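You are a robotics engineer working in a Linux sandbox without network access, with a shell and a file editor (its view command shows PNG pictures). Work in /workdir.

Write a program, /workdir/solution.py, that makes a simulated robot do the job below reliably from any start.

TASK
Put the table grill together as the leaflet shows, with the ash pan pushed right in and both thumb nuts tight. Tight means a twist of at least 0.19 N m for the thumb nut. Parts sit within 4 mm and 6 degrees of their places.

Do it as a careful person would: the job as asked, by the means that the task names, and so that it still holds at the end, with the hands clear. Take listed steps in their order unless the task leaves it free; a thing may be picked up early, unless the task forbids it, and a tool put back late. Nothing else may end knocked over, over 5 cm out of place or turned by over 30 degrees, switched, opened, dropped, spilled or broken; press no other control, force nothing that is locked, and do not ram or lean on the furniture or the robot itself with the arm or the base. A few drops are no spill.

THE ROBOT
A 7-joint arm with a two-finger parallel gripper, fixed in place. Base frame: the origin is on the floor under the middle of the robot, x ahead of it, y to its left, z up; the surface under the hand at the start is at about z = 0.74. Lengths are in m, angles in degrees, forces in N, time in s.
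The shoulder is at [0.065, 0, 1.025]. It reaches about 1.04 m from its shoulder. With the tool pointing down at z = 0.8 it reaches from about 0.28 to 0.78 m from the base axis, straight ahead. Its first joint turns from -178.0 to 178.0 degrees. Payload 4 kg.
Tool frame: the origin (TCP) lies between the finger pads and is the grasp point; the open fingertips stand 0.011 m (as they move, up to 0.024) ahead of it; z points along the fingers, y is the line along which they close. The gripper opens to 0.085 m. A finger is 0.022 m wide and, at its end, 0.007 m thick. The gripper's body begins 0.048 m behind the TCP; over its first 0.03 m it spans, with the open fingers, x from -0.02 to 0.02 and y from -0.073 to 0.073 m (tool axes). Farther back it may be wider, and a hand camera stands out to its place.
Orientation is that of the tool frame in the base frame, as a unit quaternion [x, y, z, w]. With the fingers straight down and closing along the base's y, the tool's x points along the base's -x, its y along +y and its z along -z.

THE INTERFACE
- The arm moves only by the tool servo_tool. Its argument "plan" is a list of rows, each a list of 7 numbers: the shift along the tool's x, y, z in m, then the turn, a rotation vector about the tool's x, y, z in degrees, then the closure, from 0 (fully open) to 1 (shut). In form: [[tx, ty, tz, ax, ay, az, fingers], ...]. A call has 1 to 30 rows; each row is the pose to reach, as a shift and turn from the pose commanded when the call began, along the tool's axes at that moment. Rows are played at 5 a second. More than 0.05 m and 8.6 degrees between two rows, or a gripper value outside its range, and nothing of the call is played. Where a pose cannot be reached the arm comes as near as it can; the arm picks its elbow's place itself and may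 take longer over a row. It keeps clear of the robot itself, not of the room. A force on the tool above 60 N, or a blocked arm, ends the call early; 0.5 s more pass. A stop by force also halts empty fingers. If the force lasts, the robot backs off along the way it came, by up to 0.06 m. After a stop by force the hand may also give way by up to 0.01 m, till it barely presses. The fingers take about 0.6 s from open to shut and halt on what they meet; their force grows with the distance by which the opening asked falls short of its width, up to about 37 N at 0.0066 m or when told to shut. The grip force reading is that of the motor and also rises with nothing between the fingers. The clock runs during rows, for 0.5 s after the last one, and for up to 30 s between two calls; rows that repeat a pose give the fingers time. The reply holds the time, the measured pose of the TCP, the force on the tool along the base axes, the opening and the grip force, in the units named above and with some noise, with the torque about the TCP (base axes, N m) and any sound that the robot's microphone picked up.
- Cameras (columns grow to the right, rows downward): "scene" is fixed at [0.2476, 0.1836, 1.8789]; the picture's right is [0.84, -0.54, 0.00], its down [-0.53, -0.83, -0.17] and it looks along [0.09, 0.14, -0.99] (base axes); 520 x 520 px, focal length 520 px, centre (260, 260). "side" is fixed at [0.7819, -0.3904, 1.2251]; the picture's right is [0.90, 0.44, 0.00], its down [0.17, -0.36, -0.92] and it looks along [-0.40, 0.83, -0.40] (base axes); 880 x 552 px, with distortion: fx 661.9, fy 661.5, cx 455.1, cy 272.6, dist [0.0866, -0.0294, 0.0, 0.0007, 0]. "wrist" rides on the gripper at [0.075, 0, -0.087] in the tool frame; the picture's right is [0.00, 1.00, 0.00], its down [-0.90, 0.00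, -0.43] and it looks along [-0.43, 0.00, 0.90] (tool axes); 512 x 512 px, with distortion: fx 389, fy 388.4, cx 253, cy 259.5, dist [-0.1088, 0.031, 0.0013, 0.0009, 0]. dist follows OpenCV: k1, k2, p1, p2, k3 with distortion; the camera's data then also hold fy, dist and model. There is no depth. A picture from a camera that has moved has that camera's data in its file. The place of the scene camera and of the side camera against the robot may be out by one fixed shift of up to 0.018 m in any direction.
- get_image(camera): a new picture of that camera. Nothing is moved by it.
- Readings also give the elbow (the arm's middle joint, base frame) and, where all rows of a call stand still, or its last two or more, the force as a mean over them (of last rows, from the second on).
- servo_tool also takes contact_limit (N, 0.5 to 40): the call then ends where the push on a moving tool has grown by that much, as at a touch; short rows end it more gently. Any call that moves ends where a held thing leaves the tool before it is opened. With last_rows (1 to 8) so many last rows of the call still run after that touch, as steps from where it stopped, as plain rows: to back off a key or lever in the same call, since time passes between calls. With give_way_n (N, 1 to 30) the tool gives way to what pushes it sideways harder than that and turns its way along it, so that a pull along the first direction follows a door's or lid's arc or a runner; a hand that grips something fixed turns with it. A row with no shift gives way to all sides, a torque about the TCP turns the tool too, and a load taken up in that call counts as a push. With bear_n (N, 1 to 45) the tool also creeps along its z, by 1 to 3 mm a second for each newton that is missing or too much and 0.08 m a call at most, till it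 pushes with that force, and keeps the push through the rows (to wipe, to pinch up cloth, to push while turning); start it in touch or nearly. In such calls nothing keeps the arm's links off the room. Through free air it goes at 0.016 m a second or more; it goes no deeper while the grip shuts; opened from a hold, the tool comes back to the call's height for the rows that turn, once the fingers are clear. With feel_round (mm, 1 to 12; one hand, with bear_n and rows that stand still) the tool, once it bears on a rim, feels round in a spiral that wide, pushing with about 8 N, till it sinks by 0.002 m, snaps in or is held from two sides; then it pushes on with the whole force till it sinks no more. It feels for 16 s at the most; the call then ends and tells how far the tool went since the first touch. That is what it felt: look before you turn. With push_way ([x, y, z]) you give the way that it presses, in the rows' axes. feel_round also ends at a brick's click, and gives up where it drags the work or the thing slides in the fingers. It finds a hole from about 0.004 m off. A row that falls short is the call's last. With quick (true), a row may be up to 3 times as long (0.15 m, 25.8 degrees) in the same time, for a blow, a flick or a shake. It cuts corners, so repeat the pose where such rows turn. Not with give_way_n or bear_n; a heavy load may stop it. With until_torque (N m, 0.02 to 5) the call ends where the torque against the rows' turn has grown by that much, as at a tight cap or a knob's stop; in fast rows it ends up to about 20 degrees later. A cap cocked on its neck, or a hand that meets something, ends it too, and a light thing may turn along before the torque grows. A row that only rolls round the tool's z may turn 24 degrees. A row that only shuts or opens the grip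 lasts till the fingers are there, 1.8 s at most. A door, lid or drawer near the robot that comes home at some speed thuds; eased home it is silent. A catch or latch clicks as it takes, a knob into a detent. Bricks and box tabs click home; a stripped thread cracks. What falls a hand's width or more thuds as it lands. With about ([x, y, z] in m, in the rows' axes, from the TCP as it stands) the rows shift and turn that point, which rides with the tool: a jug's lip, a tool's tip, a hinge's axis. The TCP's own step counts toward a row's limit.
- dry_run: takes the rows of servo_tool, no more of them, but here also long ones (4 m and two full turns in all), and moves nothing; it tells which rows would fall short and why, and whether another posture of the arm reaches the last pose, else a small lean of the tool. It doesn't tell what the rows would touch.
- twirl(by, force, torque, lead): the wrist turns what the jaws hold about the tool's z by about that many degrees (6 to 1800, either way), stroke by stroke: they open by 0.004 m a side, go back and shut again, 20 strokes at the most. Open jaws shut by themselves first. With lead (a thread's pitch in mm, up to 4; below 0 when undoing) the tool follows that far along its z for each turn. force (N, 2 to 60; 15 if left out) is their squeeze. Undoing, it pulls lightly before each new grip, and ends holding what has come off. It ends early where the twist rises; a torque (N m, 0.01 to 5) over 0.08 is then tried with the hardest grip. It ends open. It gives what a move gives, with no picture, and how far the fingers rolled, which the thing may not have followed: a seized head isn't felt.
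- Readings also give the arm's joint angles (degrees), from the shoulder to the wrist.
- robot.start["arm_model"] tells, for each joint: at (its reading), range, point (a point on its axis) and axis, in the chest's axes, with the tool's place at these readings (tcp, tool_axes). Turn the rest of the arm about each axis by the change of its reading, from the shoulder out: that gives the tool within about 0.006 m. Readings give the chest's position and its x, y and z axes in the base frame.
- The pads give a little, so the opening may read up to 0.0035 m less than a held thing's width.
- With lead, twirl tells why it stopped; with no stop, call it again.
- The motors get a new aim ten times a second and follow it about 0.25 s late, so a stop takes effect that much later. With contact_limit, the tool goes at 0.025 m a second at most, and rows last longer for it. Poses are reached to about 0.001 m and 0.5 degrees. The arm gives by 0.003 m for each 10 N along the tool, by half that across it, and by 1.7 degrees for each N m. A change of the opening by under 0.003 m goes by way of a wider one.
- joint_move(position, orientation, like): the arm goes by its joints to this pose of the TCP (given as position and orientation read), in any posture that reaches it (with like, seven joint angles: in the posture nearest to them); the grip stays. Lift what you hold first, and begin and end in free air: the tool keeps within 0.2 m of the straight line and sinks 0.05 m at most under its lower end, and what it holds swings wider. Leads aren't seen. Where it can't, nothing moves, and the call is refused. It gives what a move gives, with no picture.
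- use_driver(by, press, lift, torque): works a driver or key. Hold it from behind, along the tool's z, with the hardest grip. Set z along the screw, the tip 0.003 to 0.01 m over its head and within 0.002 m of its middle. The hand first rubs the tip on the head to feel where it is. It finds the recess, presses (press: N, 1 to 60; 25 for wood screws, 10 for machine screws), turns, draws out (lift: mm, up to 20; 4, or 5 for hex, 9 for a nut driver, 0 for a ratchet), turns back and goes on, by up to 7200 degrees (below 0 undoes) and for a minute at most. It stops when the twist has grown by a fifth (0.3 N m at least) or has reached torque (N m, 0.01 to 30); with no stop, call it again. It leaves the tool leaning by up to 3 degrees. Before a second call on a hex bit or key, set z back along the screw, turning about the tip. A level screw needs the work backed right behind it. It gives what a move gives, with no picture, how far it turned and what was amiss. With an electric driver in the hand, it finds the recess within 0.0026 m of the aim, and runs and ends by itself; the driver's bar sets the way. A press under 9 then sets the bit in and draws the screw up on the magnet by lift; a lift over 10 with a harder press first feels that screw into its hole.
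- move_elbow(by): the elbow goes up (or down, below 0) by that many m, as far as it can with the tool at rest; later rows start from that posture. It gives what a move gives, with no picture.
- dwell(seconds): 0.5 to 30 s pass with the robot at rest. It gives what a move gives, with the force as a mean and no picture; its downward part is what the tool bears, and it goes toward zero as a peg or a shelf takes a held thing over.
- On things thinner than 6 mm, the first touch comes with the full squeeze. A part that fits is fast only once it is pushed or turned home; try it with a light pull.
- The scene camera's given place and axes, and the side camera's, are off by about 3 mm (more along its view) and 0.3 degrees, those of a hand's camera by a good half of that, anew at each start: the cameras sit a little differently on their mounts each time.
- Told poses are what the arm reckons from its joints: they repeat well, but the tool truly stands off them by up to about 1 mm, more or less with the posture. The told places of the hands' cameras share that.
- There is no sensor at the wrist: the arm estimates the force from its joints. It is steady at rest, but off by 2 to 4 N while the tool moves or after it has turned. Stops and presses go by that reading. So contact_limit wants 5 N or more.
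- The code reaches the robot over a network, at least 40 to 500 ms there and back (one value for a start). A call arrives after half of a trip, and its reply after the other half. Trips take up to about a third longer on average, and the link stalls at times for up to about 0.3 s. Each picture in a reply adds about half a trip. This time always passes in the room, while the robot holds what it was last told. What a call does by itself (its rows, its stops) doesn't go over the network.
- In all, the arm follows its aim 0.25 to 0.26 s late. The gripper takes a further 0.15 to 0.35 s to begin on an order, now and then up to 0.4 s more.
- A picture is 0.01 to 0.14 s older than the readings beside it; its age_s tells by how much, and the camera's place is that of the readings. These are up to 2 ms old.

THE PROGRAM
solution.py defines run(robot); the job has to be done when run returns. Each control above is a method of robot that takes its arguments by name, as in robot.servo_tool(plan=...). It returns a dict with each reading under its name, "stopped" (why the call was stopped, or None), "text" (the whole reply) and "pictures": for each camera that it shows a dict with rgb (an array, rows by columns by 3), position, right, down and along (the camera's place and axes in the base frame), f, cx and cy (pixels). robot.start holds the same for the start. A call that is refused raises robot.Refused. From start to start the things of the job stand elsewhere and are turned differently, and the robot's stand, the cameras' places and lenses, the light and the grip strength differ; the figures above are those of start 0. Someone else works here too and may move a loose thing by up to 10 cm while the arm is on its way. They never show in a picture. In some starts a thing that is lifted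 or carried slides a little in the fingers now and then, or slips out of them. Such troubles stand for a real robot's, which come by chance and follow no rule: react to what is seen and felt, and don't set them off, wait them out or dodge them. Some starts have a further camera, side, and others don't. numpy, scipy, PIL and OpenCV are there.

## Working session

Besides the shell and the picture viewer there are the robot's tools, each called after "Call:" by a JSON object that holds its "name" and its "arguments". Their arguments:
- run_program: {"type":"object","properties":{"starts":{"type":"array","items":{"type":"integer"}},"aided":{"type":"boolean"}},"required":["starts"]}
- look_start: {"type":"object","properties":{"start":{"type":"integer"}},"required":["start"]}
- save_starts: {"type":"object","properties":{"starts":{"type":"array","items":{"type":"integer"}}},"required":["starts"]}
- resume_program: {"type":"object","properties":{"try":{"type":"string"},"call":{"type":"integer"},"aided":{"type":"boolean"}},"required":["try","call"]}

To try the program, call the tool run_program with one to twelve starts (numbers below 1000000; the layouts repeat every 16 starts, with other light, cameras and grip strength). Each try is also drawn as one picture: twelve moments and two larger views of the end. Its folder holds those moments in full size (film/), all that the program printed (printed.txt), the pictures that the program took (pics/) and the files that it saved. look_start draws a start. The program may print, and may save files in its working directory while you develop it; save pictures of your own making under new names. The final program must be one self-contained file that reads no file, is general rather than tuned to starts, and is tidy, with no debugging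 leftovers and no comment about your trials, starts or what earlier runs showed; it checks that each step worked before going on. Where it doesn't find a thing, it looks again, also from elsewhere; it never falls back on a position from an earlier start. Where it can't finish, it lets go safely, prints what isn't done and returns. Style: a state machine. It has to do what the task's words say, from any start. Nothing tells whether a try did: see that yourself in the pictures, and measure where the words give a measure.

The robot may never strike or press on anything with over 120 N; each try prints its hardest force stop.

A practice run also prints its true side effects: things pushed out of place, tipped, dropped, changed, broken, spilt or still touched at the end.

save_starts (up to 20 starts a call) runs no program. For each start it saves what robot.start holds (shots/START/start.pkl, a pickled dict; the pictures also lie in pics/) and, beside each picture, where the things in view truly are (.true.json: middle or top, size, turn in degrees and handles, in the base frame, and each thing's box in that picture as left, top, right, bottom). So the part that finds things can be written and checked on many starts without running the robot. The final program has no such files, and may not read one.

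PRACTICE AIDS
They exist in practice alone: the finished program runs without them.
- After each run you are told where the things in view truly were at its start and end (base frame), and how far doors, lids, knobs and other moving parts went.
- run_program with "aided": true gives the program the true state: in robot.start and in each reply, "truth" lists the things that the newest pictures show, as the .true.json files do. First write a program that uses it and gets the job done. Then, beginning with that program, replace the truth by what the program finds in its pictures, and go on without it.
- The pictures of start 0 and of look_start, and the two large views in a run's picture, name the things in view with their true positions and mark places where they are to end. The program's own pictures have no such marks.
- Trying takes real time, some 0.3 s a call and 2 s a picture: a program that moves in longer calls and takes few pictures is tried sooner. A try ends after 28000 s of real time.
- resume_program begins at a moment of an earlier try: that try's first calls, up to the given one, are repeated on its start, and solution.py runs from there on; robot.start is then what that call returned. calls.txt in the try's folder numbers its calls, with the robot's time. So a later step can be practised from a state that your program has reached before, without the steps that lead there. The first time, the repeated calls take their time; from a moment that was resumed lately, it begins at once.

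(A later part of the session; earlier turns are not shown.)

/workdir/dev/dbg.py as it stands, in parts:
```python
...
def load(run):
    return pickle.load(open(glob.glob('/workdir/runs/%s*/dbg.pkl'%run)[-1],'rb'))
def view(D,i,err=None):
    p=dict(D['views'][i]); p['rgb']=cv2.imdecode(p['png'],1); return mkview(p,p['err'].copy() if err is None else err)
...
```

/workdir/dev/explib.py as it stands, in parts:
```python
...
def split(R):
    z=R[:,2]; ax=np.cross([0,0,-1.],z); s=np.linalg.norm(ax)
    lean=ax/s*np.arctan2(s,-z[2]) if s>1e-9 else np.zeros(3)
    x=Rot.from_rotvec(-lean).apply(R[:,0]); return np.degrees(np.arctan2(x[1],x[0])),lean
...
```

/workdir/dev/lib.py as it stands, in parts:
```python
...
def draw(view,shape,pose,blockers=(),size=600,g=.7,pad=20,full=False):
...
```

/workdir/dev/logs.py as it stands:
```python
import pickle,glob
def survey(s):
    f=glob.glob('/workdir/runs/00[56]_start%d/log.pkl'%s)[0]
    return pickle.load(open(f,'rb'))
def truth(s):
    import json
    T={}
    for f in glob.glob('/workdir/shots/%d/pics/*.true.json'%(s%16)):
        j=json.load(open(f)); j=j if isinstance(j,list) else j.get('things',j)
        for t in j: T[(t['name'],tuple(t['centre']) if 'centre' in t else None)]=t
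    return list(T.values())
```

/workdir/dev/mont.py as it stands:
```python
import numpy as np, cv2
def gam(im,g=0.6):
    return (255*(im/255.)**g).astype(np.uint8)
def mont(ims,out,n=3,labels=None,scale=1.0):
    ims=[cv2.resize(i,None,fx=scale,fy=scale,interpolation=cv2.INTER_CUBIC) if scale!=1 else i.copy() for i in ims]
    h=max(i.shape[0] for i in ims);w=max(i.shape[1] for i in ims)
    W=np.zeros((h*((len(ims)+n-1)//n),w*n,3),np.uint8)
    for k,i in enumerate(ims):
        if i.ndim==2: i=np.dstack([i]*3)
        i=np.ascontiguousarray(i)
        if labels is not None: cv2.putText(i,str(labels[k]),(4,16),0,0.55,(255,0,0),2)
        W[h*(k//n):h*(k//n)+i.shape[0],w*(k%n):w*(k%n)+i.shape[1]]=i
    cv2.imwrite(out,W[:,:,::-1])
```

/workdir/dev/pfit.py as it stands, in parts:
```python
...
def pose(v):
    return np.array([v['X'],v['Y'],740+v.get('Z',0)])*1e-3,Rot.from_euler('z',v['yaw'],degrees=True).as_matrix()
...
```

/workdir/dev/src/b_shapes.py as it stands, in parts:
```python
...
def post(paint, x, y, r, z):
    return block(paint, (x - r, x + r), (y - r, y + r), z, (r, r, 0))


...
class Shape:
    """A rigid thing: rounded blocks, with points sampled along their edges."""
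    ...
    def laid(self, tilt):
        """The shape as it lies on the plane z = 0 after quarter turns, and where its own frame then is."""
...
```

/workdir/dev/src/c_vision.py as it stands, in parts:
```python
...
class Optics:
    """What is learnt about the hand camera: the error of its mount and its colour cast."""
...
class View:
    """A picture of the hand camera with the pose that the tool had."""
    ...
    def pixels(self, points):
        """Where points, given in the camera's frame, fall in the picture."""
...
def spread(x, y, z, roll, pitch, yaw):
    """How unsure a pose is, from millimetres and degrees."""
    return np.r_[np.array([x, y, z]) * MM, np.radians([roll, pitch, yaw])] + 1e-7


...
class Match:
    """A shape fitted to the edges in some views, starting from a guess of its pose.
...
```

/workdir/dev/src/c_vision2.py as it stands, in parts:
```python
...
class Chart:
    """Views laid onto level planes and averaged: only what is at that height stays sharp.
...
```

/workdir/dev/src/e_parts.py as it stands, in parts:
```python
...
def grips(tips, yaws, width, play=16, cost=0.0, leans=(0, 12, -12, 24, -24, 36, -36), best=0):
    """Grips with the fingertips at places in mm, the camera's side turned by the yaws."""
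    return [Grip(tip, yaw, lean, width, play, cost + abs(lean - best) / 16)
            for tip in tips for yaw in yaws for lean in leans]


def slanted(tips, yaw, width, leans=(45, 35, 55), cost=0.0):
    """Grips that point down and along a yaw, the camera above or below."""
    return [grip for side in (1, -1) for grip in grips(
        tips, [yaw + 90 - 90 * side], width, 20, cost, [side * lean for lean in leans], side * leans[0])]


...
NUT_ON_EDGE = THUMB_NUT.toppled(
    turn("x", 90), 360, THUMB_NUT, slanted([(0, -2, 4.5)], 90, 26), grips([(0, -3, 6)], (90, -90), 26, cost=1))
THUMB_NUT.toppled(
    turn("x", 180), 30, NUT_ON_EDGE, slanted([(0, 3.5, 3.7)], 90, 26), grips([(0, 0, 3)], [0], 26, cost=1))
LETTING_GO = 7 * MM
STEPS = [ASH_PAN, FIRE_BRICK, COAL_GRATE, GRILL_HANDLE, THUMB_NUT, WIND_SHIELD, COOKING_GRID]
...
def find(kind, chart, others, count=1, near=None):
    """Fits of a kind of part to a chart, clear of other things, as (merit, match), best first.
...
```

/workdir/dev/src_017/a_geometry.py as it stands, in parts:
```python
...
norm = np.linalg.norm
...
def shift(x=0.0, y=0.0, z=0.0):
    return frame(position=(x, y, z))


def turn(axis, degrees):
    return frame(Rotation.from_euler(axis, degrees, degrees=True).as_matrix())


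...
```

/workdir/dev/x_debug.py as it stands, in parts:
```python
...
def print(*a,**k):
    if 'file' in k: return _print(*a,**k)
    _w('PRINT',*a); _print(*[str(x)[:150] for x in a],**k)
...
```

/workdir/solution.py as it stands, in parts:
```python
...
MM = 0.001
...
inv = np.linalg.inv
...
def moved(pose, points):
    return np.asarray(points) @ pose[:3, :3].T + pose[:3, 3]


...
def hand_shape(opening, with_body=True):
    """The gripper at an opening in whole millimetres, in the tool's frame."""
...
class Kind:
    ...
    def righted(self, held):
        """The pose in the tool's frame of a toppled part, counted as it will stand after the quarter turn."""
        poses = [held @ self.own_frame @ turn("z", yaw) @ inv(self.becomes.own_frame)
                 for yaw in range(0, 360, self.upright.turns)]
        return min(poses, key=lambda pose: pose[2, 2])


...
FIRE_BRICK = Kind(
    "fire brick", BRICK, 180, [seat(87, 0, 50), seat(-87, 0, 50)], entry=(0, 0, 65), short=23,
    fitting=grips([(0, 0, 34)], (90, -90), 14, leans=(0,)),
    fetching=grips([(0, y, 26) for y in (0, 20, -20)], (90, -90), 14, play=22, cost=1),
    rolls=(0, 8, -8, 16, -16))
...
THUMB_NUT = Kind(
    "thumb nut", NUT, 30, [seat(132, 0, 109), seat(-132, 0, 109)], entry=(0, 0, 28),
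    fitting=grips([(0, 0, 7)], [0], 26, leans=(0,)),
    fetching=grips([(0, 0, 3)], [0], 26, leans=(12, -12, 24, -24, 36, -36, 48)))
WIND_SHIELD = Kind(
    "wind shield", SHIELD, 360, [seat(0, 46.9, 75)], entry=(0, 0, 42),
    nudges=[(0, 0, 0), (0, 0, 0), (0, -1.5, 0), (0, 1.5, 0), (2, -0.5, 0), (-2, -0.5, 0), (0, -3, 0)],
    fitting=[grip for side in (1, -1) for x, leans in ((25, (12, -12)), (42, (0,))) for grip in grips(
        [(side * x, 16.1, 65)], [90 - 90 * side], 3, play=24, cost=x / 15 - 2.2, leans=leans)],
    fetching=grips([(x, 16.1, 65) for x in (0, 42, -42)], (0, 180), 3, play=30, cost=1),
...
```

```bash
cd /workdir; pkill -f t9.py; python3 -c "
from solution import *
for K in (FIRE_BRICK,WIND_SHIELD,THUMB_NUT):
  for n,k in enumerate(K.lies):
    if not k.becomes: continue
    for g in k.fitting:
        t2=inv(k.righted(inv(g.pose)))
        lo=lambda t,o:1e3*moved(t,hand_shape(round(o/MM)).points)[:,2].min()
        print(K.name,n,g.lean,'before %.1f %.1f after %.1f %.1f'%(lo(g.pose,g.opening),lo(g.pose,g.width),lo(t2,g.opening),lo(t2,g.width)),'lean after %.0f'%np.degrees(np.arccos(-t2[2,2])), 'cam z %.2f'%t2[2,0])
"
```

```text
fire brick 1 45 before 56.7 55.9 after 18.0 17.2 lean after 45 cam z -0.71
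fire brick 1 35 before 57.2 56.3 after 6.0 6.0 lean after 55 cam z -0.82
fire brick 1 55 before 56.2 55.5 after 19.6 18.7 lean after 35 cam z -0.57
fire brick 1 -45 before 56.7 55.9 after 18.0 17.2 lean after 45 cam z 0.71
fire brick 1 -35 before 57.2 56.3 after 16.6 16.0 lean after 55 cam z 0.82
fire brick 1 -55 before 45.5 45.5 after 19.6 18.7 lean after 35 cam z 0.57
fire brick 2 45 before 4.9 1.9 after 54.2 51.2 lean after 45 cam z -0.71
fire brick 2 35 before 5.8 2.3 after 38.4 38.4 lean after 55 cam z -0.82
fire brick 2 55 before 4.0 1.5 after 56.2 52.7 lean after 35 cam z -0.57
fire brick 2 -45 before 4.9 1.9 after 54.2 51.2 lean after 45 cam z 0.71
fire brick 2 -35 before 5.8 2.3 after 52.4 50.0 lean after 55 cam z 0.82
fire brick 2 -55 before -10.0 -10.0 after 56.2 52.7 lean after 35 cam z 0.57
fire brick 2 45 before 4.9 1.9 after 54.2 51.2 lean after 45 cam z -0.71
fire brick 2 35 before 5.8 2.3 after 38.4 38.4 lean after 55 cam z -0.82
fire brick 2 55 before 4.0 1.5 after 56.2 52.7 lean after 35 cam z -0.57
fire brick 2 -45 before 4.9 1.9 after 54.2 51.2 lean after 45 cam z 0.71
fire brick 2 -35 before 5.8 2.3 after 52.4 50.0 lean after 55 cam z 0.82
fire brick 2 -55 before -10.0 -10.0 after 56.2 52.7 lean after 35 cam z 0.57
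wind shield 1 45 before 5.5 5.4 after 39.8 39.7 lean after 45 cam z -0.71
wind shield 1 35 before 5.9 5.8 after 28.4 28.4 lean after 55 cam z -0.82
wind shield 1 55 before 5.1 5.0 after 41.3 41.2 lean after 35 cam z -0.57
wind shield 1 45 before 5.5 5.4 after 39.8 39.7 lean after 45 cam z -0.71
wind shield 1 35 before 5.9 5.8 after 28.4 28.4 lean after 55 cam z -0.82
wind shield 1 55 before 5.1 5.0 after 41.3 41.2 lean after 35 cam z -0.57
wind shield 1 -45 before 5.5 5.4 after 39.8 39.7 lean after 45 cam z 0.71
wind shield 1 -35 before 5.9 5.8 after 38.6 38.5 lean after 55 cam z 0.82
wind shield 1 -55 before -5.1 -5.1 after 41.3 41.2 lean after 35 cam z 0.57
wind shield 1 -45 before 5.5 5.4 after 39.8 39.7 lean after 45 cam z 0.71
wind shield 1 -35 before 5.9 5.8 after 38.6 38.5 lean after 55 cam z 0.82
wind shield 1 -55 before -5.1 -5.1 after 41.3 41.2 lean after 35 cam z 0.57
wind shield 1 25 before 6.4 6.2 after 26.7 26.7 lean after 65 cam z -0.91
wind shield 1 15 before 6.9 6.7 after 4.2 4.2 lean after 75 cam z -0.97
wind shield 1 25 before 6.4 6.2 after 26.7 26.7 lean after 65 cam z -0.91
wind shield 1 15 before 6.9 6.7 after 4.2 4.2 lean after 75 cam z -0.97
wind shield 1 -25 before 6.4 6.2 after 54.4 54.4 lean after 65 cam z 0.91
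wind shield 1 -15 before 6.9 6.7 after 31.5 31.5 lean after 75 cam z 0.97
wind shield 1 -25 before 6.4 6.2 after 54.4 54.4 lean after 65 cam z 0.91
wind shield 1 -15 before 6.9 6.7 after 31.5 31.5 lean after 75 cam z 0.97
thumb nut 1 45 before 3.9 2.4 after 3.8 2.2 lean after 45 cam z -0.71
thumb nut 1 35 before 4.6 2.8 after -9.3 -9.3 lean after 55 cam z -0.82
thumb nut 1 55 before 3.3 2.0 after 5.5 3.7 lean after 35 cam z -0.57
thumb nut 1 -45 before 3.9 2.4 after 3.8 2.2 lean after 45 cam z 0.71
thumb nut 1 -35 before 4.6 2.8 after 2.3 1.0 lean after 55 cam z 0.82
thumb nut 1 -55 before -8.2 -8.2 after 5.5 3.7 lean after 35 cam z 0.57
thumb nut 2 45 before 3.1 1.6 after 3.3 1.7 lean after 45 cam z -0.71
thumb nut 2 35 before 3.8 2.0 after -9.8 -9.8 lean after 55 cam z -0.82
thumb nut 2 55 before 2.5 1.2 after 5.0 3.2 lean after 35 cam z -0.57
thumb nut 2 -45 before 3.1 1.6 after 3.3 1.7 lean after 45 cam z 0.71
thumb nut 2 -35 before 3.8 2.0 after 1.8 0.5 lean after 55 cam z 0.82
thumb nut 2 -55 before -9.0 -9.0 after 5.0 3.2 lean after 35 cam z 0.57
```

```bash
cd /workdir/dev; python3 - <<'EOF'
def sub(f,a,b):
    s=open(f).read(); assert s.count(a)==1,(f,a,s.count(a)); open(f,'w').write(s.replace(a,b))
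sub('src/e_parts.py','''    turn("x", 90), 360, THUMB_NUT, slanted([(0, -2, 4.5)], 90, 26), grips([(0, -3, 6)], (90, -90), 26, cost=1))
''','''    turn("x", 90), 360, THUMB_NUT, slanted([(0, -2, 4.5)], 90, 26, leans=(45, 55)),
    grips([(0, -3, 6)], (90, -90), 26, cost=1))
''')
sub('src/e_parts.py','''    turn("x", 180), 30, NUT_ON_EDGE, slanted([(0, 3.5, 3.7)], 90, 26), grips([(0, 0, 3)], [0], 26, cost=1))
''','''    turn("x", 180), 30, NUT_ON_EDGE, slanted([(0, 3.5, 3.7)], 90, 26, leans=(45, 55)),
    grips([(0, 0, 3)], [0], 26, cost=1))
''')
EOF
python3 build.py; time T=1 V=1 timeout 400 python3 t9.py 18:0 19:0 23:0 28:0 29:0 30:0 31:0 21:0; cat dbg.py; ls /workdir /workdir/tries 2>/dev/null | head -40
```

```text
19 0 ok 18s  BOX[ 6  3 30] g0   FELL(r0.43) [rick1 l-45 0cm] [rick0 l-35 0cm] r FELL(r0.66) [rick1 l-45 0cm] [rick0 l-45 0cm] r r n n FELL(r0.41) [ nut1 l-45 0cm] [ nut0 l-45 0cm]   FELL(r0.41) [ nut1 l-45 0cm] [ nut0 l-45 0cm]   FELL(r0.74) [ield0 l-45 0cm] i g
18 0 ok 35s  [ndle0 l0 14cm] BOX[  -3  -12 -100] g2   FELL(r0.41) [rick1 l-45 0cm] [rick0 l-45 0cm] r [rick0 l24 12cm] FELL(r0.70) [rate0 l0 8cm] [rick1 l-45 0cm] [rick0 l-45 0cm] r r n n FELL(r0.43) [ nut1 l-45 0cm] [ nut0 l-45 0cm]   FELL(r0.56) [ nut1 l-45 0cm] [ nut0 l-45 0cm]   FELL(r0.61) [ield0 l-45 0cm] i [grid0 l36 14cm] g
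23 0 ok 21s  BOX[ -3  -6 -30] g0   FELL(r0.66) [rick1 l-45 0cm] [rick0 l-45 0cm] r FELL(r0.73) [rick1 l-45 0cm] [rick0 l-45 0cm] r r n n FELL(r0.66) [ nut1 l-45 0cm] [ nut0 l-45 0cm]   [ nut0 l-24 5cm] FELL(r0.42) [ nut1 l-45 0cm] [ nut0 l-45 0cm]   [ield0 l12 9cm] FELL(r0.74) [ield1 l0 6cm] [ield0 l35 0cm] i g
28 0 ok 21s  BOX[  0   0 -10] g0   FELL(r0.48) [rick1 l-35 0cm] [rick0 l-45 0cm] FELL(r0.54) [rick1 l-45 0cm] [rick0 l-45 0cm] r r r n n FELL(r0.46) [ nut1 l-45 0cm] [ nut0 l45 0cm]   FELL(r0.43) [ nut1 l-45 0cm] [ nut0 l-45 0cm]   FELL(r0.75) [ield0 l-45 0cm] i [grid0 l36 15cm] g
29 0 ok 23s  BOX[ 0 -3 60] g0   FELL(r0.41) [rick1 l-45 0cm] [rick0 l-45 0cm] r [rick0 l12 9cm] FELL(r0.68) [rick2 l0 3cm] [rick1 l-45 0cm] [rick0 l-45 0cm] r r n n FELL(r0.52) [ nut1 l-45 0cm] [ nut0 l-45 0cm]   FELL(r0.45) [ nut1 l-45 0cm] [ nut0 l-45 0cm]   FELL(r0.53) [ield0 l-45 0cm] i [grid0 l24 15cm] g
30 0 ok 15s    FELL(r0.57) [rick1 l-45 0cm] [rick0 l-45 0cm] r FELL(r0.67) [rick1 l-45 0cm] [rick0 l-45 0cm] r r n n FELL(r0.45) [ nut1 l-45 0cm] [ nut0 l-45 0cm]   FELL(r0.31) [ nut1 l-45 0cm] [ nut0 l45 0cm]   FELL(r0.71) [ield0 l-45 0cm] i g
21 0 ok 14s    FELL(r0.34) [rick1 l-45 0cm] [rick0 l-45 0cm] r FELL(r0.70) [rick1 l-45 0cm] [rick0 l-45 0cm] r r n n FELL(r0.53) [ nut1 l-45 0cm] [ nut0 l-45 0cm]   FELL(r0.55) [ nut1 l-45 0cm] [ nut0 l-45 0cm]   FELL(r0.64) [ield0 l-45 0cm] i g
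31 0 ok 27s  BOX[ 6 -6 20] g0   FELL(r0.60) [rick1 l-45 0cm] [rick0 l-45 0cm] r FELL(r0.67) [rick1 l-45 0cm] [rick0 l-45 0cm] r r n n FELL(r0.53) [ nut1 l-45 0cm] [ nut0 l-45 0cm]   FELL(r0.41) [ nut1 l-45 0cm] [ nut0 l-45 0cm]   FELL(r0.87) [ield1 l36 20cm] [ield0 l-45 0cm] i g
from lib import *
SH={'box':FIRE_BOX,'pan':PAN,'brick':BRICK,'grate':GRATE,'handle':HANDLE,'nut':NUT,'shield':SHIELD,'grid':GRID}
SH.update(nutedge=THUMB_NUT.lies[1].shape,nutflip=THUMB_NUT.lies[2].shape,brickend=FIRE_BRICK.lies[1].shape,brickflat=FIRE_BRICK.lies[2].shape,shieldflat=WIND_SHIELD.lies[1].shape)
def load(run):
    return pickle.load(open(glob.glob('/workdir/runs/%s*/dbg.pkl'%run)[-1],'rb'))
def view(D,i,err=None):
    p=dict(D['views'][i]); p['rgb']=cv2.imdecode(p['png'],1); return mkview(p,p['err'].copy() if err is None else err)
def show(D,k,full=True,size=620,pose=None):
    m=D['matches'][k]; v=view(D,m['views'][0],m['err'])
    return draw(v,SH[m['shape']],m['pose'] if pose is None else pose,[(SH[a],b) for a,b in m['blockers']],size=size,full=full)
if __name__=='__main__':
    ims=[];lab=[]
    for a in sys.argv[1:]:
        if '_' in a: D=load(a); continue
        lab.append(a)
        ims.append(cv2.resize(gam(view(D,int(a[1:])).rgb,.7),(620,620),interpolation=cv2.INTER_CUBIC) if a[0]=='v' else show(D,int(a[1:]),False) if a[0]=='z' else show(D,int(a)))
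    mont(ims,'/tmp/m0.png',3 if len(ims)!=4 else 2,labels=lab,scale=1 if len(ims)<7 else .8)
/workdir:
dev
pics
runs
shots
solution.py
start0
real	1m29.832s
user	1m45.608s
sys	1m1.950s
```

```bash
cd /workdir/dev; cat lib.py; cat > t16.py <<'EOF'
import os
os.environ['OPENBLAS_NUM_THREADS']='1'
from dbg import *
cv2.setNumThreads(1)
def one(f):
    D=pickle.load(open(f,'rb')); out=[]; seen=set()
    for m in D['matches']:
        if m['shape']=='nut' and m['state'] in('fetch','seek') and m['about'] is None and m['views'][0] not in seen:
            i=m['views'][0]; seen.add(i)
            if D['views'][i]['state'] not in ('fetch','seek'): continue
            op=Optics()
            op.mount_error=m['err'].copy()
            for j in range(0,min(11,len(D['views']))):
                p=dict(D['views'][j]); p['rgb']=cv2.imdecode(p['png'],1); View(p,p['tool'],p['width'],op)
            vs=[]
            for j in m['views']:
                p=dict(D['views'][j]); p['rgb']=cv2.imdecode(p['png'],1); vs.append(View(p,p['tool'],p['width'],op))
            P=m['pose']; within=.06
            chart=Chart(vs,P[:2,3]-.18,P[:2,3]+.18)
            r=[]
            for k in THUMB_NUT.lies:
                F=find(k,chart,[],near=(P,within)); F=[x for x in F if norm(x[1].pose[:2,3]-P[:2,3])<.02]
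                r.append((F[0][0],F[0][1].quality,F[0][1].count) if F else (0,0,0))
            lean=np.degrees(np.arccos(-D['views'][i]['tool'][2,2]))
            out.append('%s v%s %s lean%.0f '%(f.split('/')[-2],m['views'],m['state'],lean)+' | '.join('%.2f q%.2f n%d'%x for x in r)+('  <<<<' if max(r[1][0],r[2][0])>r[0][0]-.05 else ''))
    return out
if __name__=='__main__':
    from multiprocessing import Pool
    fs=[f for a in sys.argv[1:] for f in sorted(glob.glob('/workdir/runs/%s*/dbg.pkl'%a))]
    for o in Pool(2).imap(one,fs):
        for l in o: print(l,flush=True)
EOF
time python3 t16.py 017 014
```

```text
import sys,glob,pickle,time
sys.path.insert(0,'/workdir/dev')
for _f in sorted(glob.glob('/workdir/dev/src/*.py')): exec(compile(open(_f).read(),_f,'exec'))
from mont import *
from logs import *
np.set_printoptions(precision=2,suppress=True,linewidth=170)
def mkview(p,err):
    tool=p['tool'] if 'tool' in p else frame(p['R'],p['tcp'])
    if not isinstance(err,Optics): o=Optics(); o.mount_error=err; err=o
    v=View(p,tool,p.get('width',.0853),err); v.rgb=p['rgb']; return v
def draw(view,shape,pose,blockers=(),size=600,g=.7,pad=20,full=False):
    e=Edges(view,shape,pose,pose,blockers,2); U=e.pixels
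    if len(U)==0 or full: x0=y0=0;x1=y1=511
    else: x0,y0=np.clip(U.min(0)-pad,0,511).astype(int); x1,y1=np.clip(U.max(0)+pad,0,511).astype(int)
    s=size/max(x1-x0,y1-y0)
    im=cv2.resize(gam(view.rgb[y0:y1,x0:x1],g),None,fx=s,fy=s,interpolation=cv2.INTER_CUBIC)
    if len(U):
      o,c=e.nearest()
      for u,ee,ww in zip(U,o,c):
        q=((u-[x0,y0]+.5)*s-.5)*16; cv2.circle(im,(int(q[0]),int(q[1])),14,(0,255,0) if abs(ee)<.9 and ww>0.1 else (255,0,0),-1,cv2.LINE_AA,4)
    return im
def xyy(P): return np.r_[P[:2,3]*1e3,(P[2,3]-TABLE)*1e3,yaw_of(P)]
017_start50 v[36] fetch lean0 1.21 q0.84 n103 | 0.69 q0.35 n132 | 0.77 q0.37 n147
017_start50 v[39] seek lean0 1.22 q0.82 n107 | 0.86 q0.50 n122 | 0.93 q0.50 n151
017_start50 v[40] fetch lean0 1.21 q0.84 n103 | 0.74 q0.38 n112 | 0.75 q0.36 n148
017_start50 v[43] seek lean0 1.19 q0.79 n104 | 0.82 q0.44 n131 | 0.92 q0.51 n153
017_start50 v[44] fetch lean0 1.20 q0.83 n103 | 0.70 q0.35 n111 | 0.73 q0.33 n148
017_start50 v[47] seek lean0 1.14 q0.76 n105 | 0.82 q0.46 n113 | 0.90 q0.48 n149
017_start50 v[48] fetch lean0 1.20 q0.84 n103 | 0.67 q0.34 n129 | 0.73 q0.35 n147
017_start50 v[51] seek lean0 1.16 q0.80 n107 | 0.67 q0.37 n131 | 0.89 q0.53 n153
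017_start50 v[52] fetch lean0 1.20 q0.83 n103 | 0.67 q0.33 n112 | 0.70 q0.33 n149
017_start50 v[55] seek lean0 1.13 q0.76 n106 | 0.77 q0.43 n133 | 0.89 q0.51 n157
017_start50 v[56] fetch lean0 1.02 q0.67 n103 | 0.80 q0.40 n114 | 0.97 q0.59 n147
017_start51 v[33] fetch lean0 1.18 q0.84 n103 | 0.68 q0.38 n132 | 0.71 q0.35 n147
017_start51 v[36] seek lean0 1.21 q0.81 n107 | 0.69 q0.35 n132 | 0.92 q0.53 n153
017_start51 v[37] fetch lean0 1.19 q0.84 n103 | 0.69 q0.39 n132 | 0.70 q0.34 n148
017_start51 v[40] seek lean0 1.21 q0.80 n107 | 0.73 q0.39 n131 | 0.92 q0.51 n153
017_start51 v[41] fetch lean0 1.17 q0.82 n103 | 0.68 q0.36 n132 | 0.75 q0.39 n149
017_start51 v[44] seek lean0 1.20 q0.79 n106 | 0.70 q0.36 n118 | 0.92 q0.51 n153
017_start51 v[45] fetch lean0 1.18 q0.83 n103 | 0.66 q0.34 n168 | 0.68 q0.33 n147
017_start51 v[48] seek lean0 1.14 q0.77 n112 | 0.85 q0.43 n123 | 0.94 q0.56 n154
017_start51 v[49] fetch lean0 0.92 q0.59 n103 | 0.79 q0.42 n112 | 0.85 q0.51 n147
017_start51 v[52] seek lean0 0.70 q0.43 n107 | 0.95 q0.63 n124 | 0.78 q0.50 n154  <<<<
017_start51 v[53] fetch lean0 0.69 q0.41 n103 | 0.97 q0.64 n111 | 0.72 q0.44 n147  <<<<
017_start62 v[32] fetch lean0 1.22 q0.81 n103 | 0.63 q0.26 n112 | 0.80 q0.36 n147
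017_start62 v[35] seek lean0 1.13 q0.73 n107 | 0.74 q0.41 n119 | 0.88 q0.48 n153
017_start62 v[36] fetch lean0 1.21 q0.80 n103 | 0.64 q0.26 n111 | 0.78 q0.34 n147
017_start62 v[39] seek lean0 1.11 q0.72 n107 | 0.65 q0.30 n125 | 0.87 q0.47 n153
017_start62 v[40] fetch lean0 1.19 q0.80 n103 | 0.66 q0.28 n130 | 0.72 q0.32 n147
017_start62 v[43] seek lean0 1.08 q0.69 n109 | 0.68 q0.35 n132 | 0.86 q0.47 n155
017_start62 v[44] fetch lean0 1.17 q0.82 n103 | 0.66 q0.29 n110 | 0.71 q0.34 n147
017_start62 v[47] seek lean0 1.25 q0.82 n119 | 0.77 q0.39 n138 | 0.99 q0.55 n170
017_start62 v[48] fetch lean0 0.92 q0.52 n106 | 0.72 q0.32 n112 | 0.95 q0.53 n147  <<<<
017_start62 v[51] seek lean0 1.13 q0.74 n107 | 0.70 q0.38 n124 | 0.88 q0.50 n153
017_start62 v[52] fetch lean0 1.15 q0.79 n105 | 0.69 q0.35 n112 | 0.68 q0.31 n152
017_start62 v[53] seek lean0 1.09 q0.71 n103 | 0.70 q0.37 n112 | 0.83 q0.44 n147
017_start62 v[54] fetch lean0 1.22 q0.82 n103 | 0.65 q0.29 n111 | 0.75 q0.32 n147
real	0m16.706s
user	0m22.774s
sys	0m1.125s
```

```bash
cd /workdir/dev; ls /workdir/runs | head -80 | tr '\n' ' '; cat > t17.py <<'EOF'
from dbg import *
ims=[];lab=[]
for run,i in (('017_start50',52),('017_start50',56),('017_start51',49),('017_start62',48),('017_start51',53)):
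    D=load(run); m=[m for m in D['matches'] if m['shape']=='nut' and m['views'][0]==i][0]
    v=view(D,i,m['err']); P=m['pose']; chart=Chart([v],P[:2,3]-.18,P[:2,3]+.18)
    u=v.pixels(moved(inv(v.camera),P[:3,3]+[0,0,.008])).astype(int)
    ims.append(cv2.resize(gam(v.rgb[u[1]-45:u[1]+45,u[0]-45:u[0]+45],.8),(380,380),interpolation=cv2.INTER_CUBIC)); lab.append('%s v%d'%(run,i))
    for k in THUMB_NUT.lies:
        F=find(k,chart,[],near=(P,.06)); ims.append(draw(v,k.shape,F[0][1].pose,size=380,pad=12)); lab.append('%.2f'%F[0][0])
mont(ims,'/tmp/m0.png',4,labels=lab,scale=.9)
EOF
python3 t17.py
```

```text
002_start0 003_start0 004_start0 005_start16 005_start17 005_start18 005_start20 006_start19 006_start21 006_start22 006_start23 006_start24 006_start25 006_start26 006_start27 006_start28 006_start29 006_start30 006_start31 007_start30 008_start32 008_start35 008_start37 008_start46 009_start33 009_start34 009_start40 009_start42 010_start34 011_start34 012_start49 012_start50 012_start56 012_start58 013_start50 014_start48 014_start51 014_start52 014_start53 014_start54 014_start55 014_start57 014_start59 014_start60 014_start61 014_start62 014_start63 016_start55 017_start48 017_start50 017_start51 017_start53 017_start58 017_start62 
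```

View /tmp/m0.png

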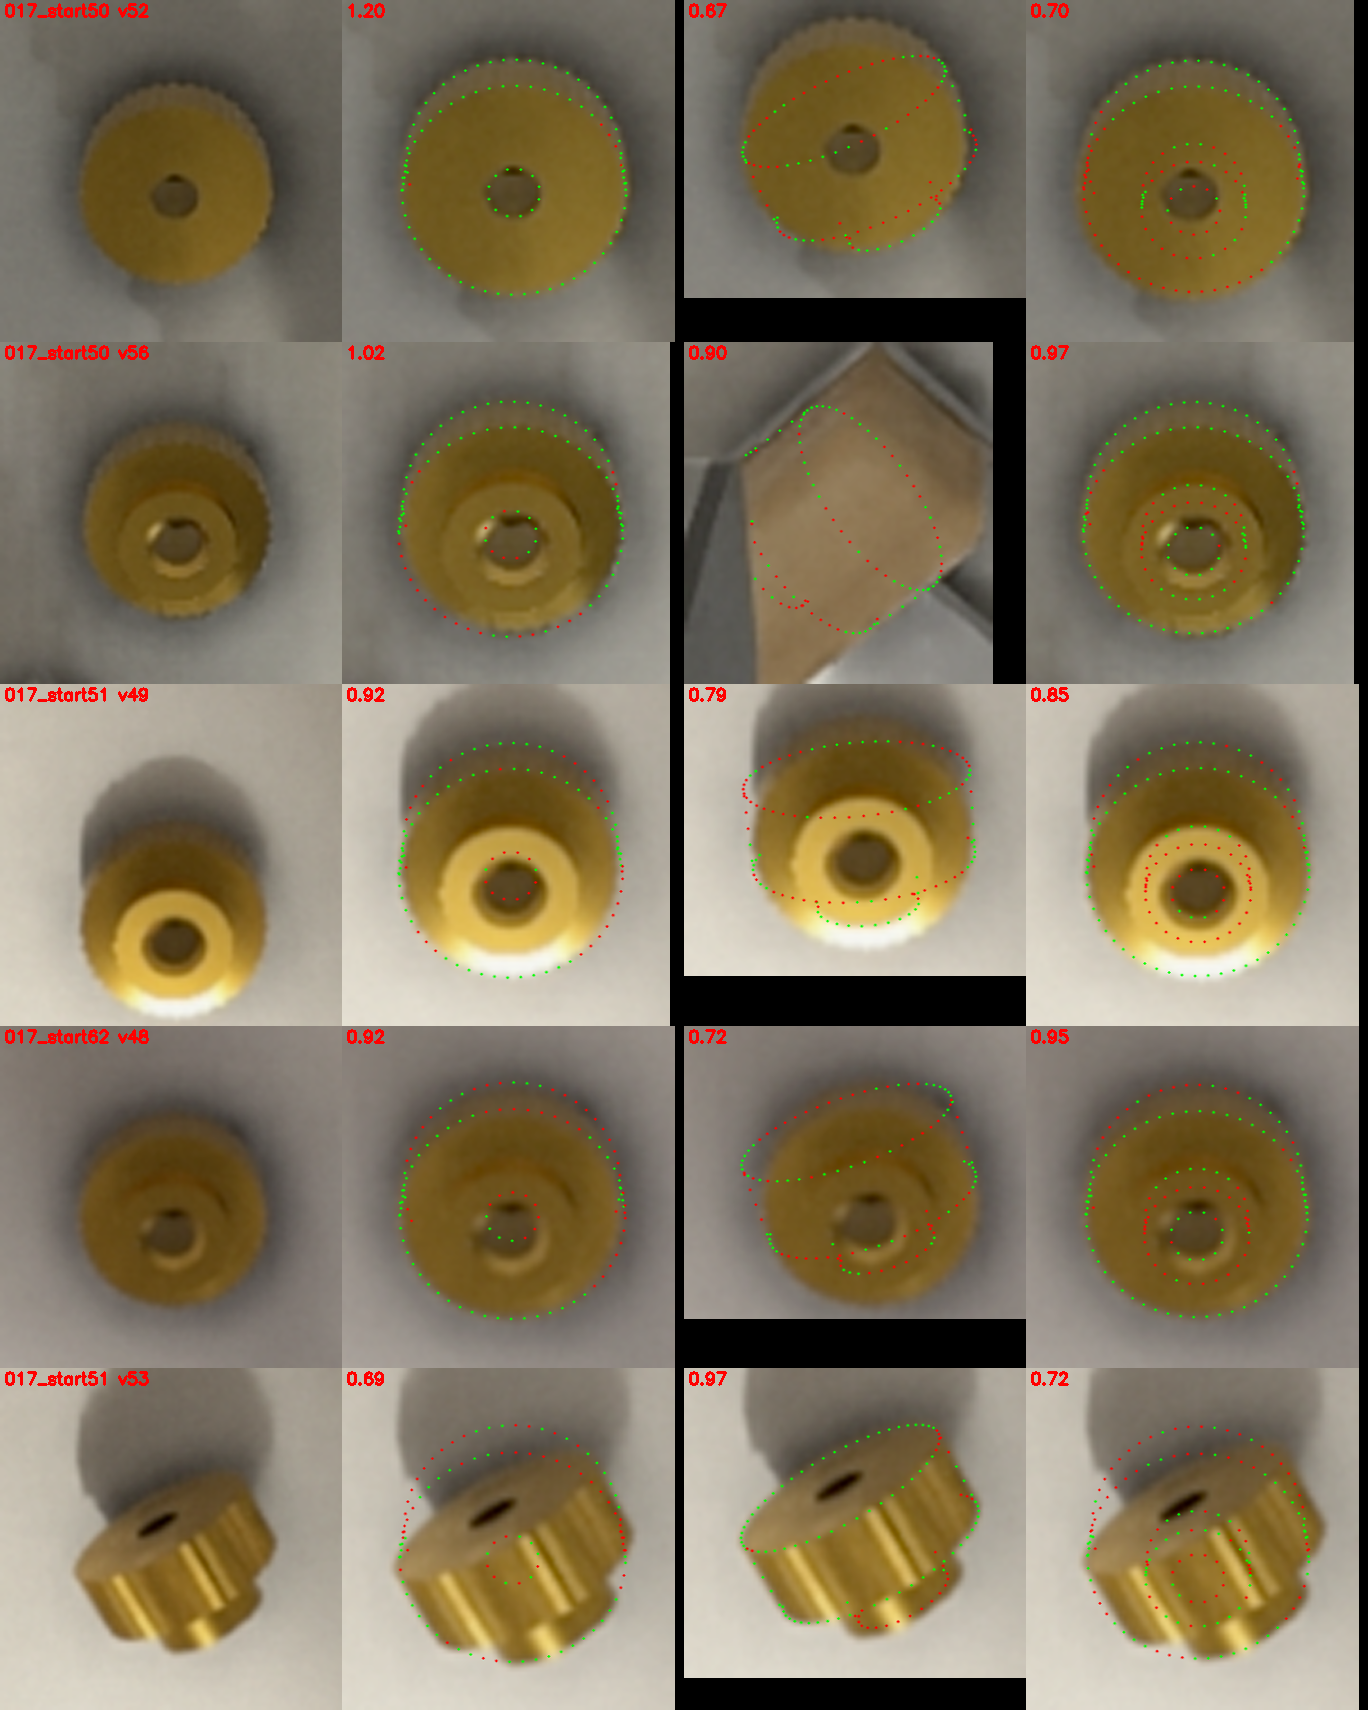

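```bash
cd /workdir/dev; cat > t18.py <<'EOF'
from dbg import *
C=[]
for run,i in (('017_start50',52),('017_start62',44),('017_start51',45),('017_start50',56),('017_start51',49),('017_start62',48),('017_start51',53)):
    D=load(run); m=[m for m in D['matches'] if m['shape']=='nut' and m['views'][0]==i][0]
    C.append((view(D,i,m['err']),m['pose']))
def nut(r,zb,rs,zw=6):
    return Shape([post("brass", 0, 0, 13, (zw, 16)), post("brass", 0, 0, r, (0, zb))],holes=[post(None, 0, 0, 3, (2, 16)),post(None, 0, 0, rs, (0, 1))], spacing=2)
def q(s,v,P):
    return max(Match(s,P@shift(dx,dy),[v],spread(2,2,0,0,0,3)).quality for dx,dy in ((0,0),(.002,0),(-.002,0),(0,.002),(0,-.002)))
for r,zb,rs,zw in [(7.5,6,4.2,6),(7.2,6,4.2,6),(7.8,6,4.2,6),(7.5,4,4.2,6),(7.5,3,4.2,6),(7.5,2,4.2,6),(7.5,3,4.5,6),(7.5,3,3.9,6),(7.5,3,4.2,6.5),(7.5,3,4.2,5.5)]:
    s=nut(r,zb,rs,zw); f=s.laid(turn('x',180))[0]
    print(r,zb,rs,zw,'up',np.array([q(s,v,P) for v,P in C[:6]]),'flip',np.array([q(f,v,P) for v,P in C[:6]]))
EOF
python3 t18.py
```

```text
7.5 6 4.2 6 up [0.83 0.82 0.84 0.67 0.51 0.57] flip [0.3  0.35 0.34 0.65 0.43 0.55]
7.2 6 4.2 6 up [0.83 0.82 0.84 0.67 0.51 0.57] flip [0.38 0.34 0.35 0.55 0.45 0.52]
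7.8 6 4.2 6 up [0.83 0.82 0.84 0.67 0.51 0.57] flip [0.29 0.34 0.34 0.73 0.44 0.58]
7.5 4 4.2 6 up [0.83 0.82 0.84 0.67 0.51 0.57] flip [0.3  0.35 0.36 0.59 0.43 0.52]
7.5 3 4.2 6 up [0.83 0.82 0.84 0.67 0.51 0.57] flip [0.3  0.34 0.34 0.61 0.42 0.55]
7.5 2 4.2 6 up [0.83 0.82 0.84 0.67 0.51 0.57] flip [0.32 0.33 0.35 0.63 0.45 0.58]
7.5 3 4.5 6 up [0.83 0.82 0.84 0.67 0.51 0.57] flip [0.31 0.35 0.35 0.61 0.41 0.54]
7.5 3 3.9 6 up [0.83 0.82 0.84 0.67 0.51 0.57] flip [0.31 0.34 0.34 0.57 0.42 0.51]
7.5 3 4.2 6.5 up [0.82 0.81 0.83 0.67 0.49 0.55] flip [0.29 0.34 0.34 0.6  0.41 0.53]
7.5 3 4.2 5.5 up [0.83 0.82 0.84 0.67 0.52 0.58] flip [0.32 0.37 0.36 0.64 0.42 0.52]
```

```bash
cd /workdir/dev; cat >> t18.py <<'EOF'
print()
ims=[]
import itertools
res=[]
for r,zb,rs in itertools.product((7.8,8,8.2),(2,4,6),(4.2,4.5,4.8)):
    s=nut(r,zb,rs); f=s.laid(turn('x',180))[0]
    a=np.array([q(f,v,P) for v,P in C[:6]]); res.append((a[3:].mean(),r,zb,rs,a))
for x in sorted(res,key=lambda x:-x[0])[:6]: print(x)
_,r,zb,rs,_=max(res,key=lambda x:x[0]); f=nut(r,zb,rs).laid(turn('x',180))[0]
for v,P in C[3:6]:
    m=max((Match(f,P@shift(dx,dy),[v],spread(2,2,0,0,0,3)) for dx,dy in ((0,0),(.002,0),(-.002,0),(0,.002),(0,-.002))),key=lambda m:m.quality)
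    ims.append(draw(v,f,m.pose,size=500,pad=8))
mont(ims,'/tmp/m0.png',3)
EOF
python3 t18.py | tail -7
```

```text
(np.float64(0.5980265054884181), 8.2, 4, 4.8, array([0.31, 0.34, 0.36, 0.75, 0.46, 0.59]))
(np.float64(0.5969944134511477), 8.2, 4, 4.5, array([0.38, 0.35, 0.35, 0.74, 0.46, 0.59]))
(np.float64(0.5969070567547995), 8, 6, 4.5, array([0.36, 0.34, 0.35, 0.76, 0.45, 0.59]))
(np.float64(0.5961168619017908), 8, 6, 4.2, array([0.3 , 0.35, 0.34, 0.76, 0.44, 0.59]))
(np.float64(0.5951091452528448), 8.2, 4, 4.2, array([0.31, 0.36, 0.36, 0.75, 0.46, 0.58]))
(np.float64(0.5948609053792854), 8, 6, 4.8, array([0.31, 0.34, 0.36, 0.75, 0.44, 0.59]))
```

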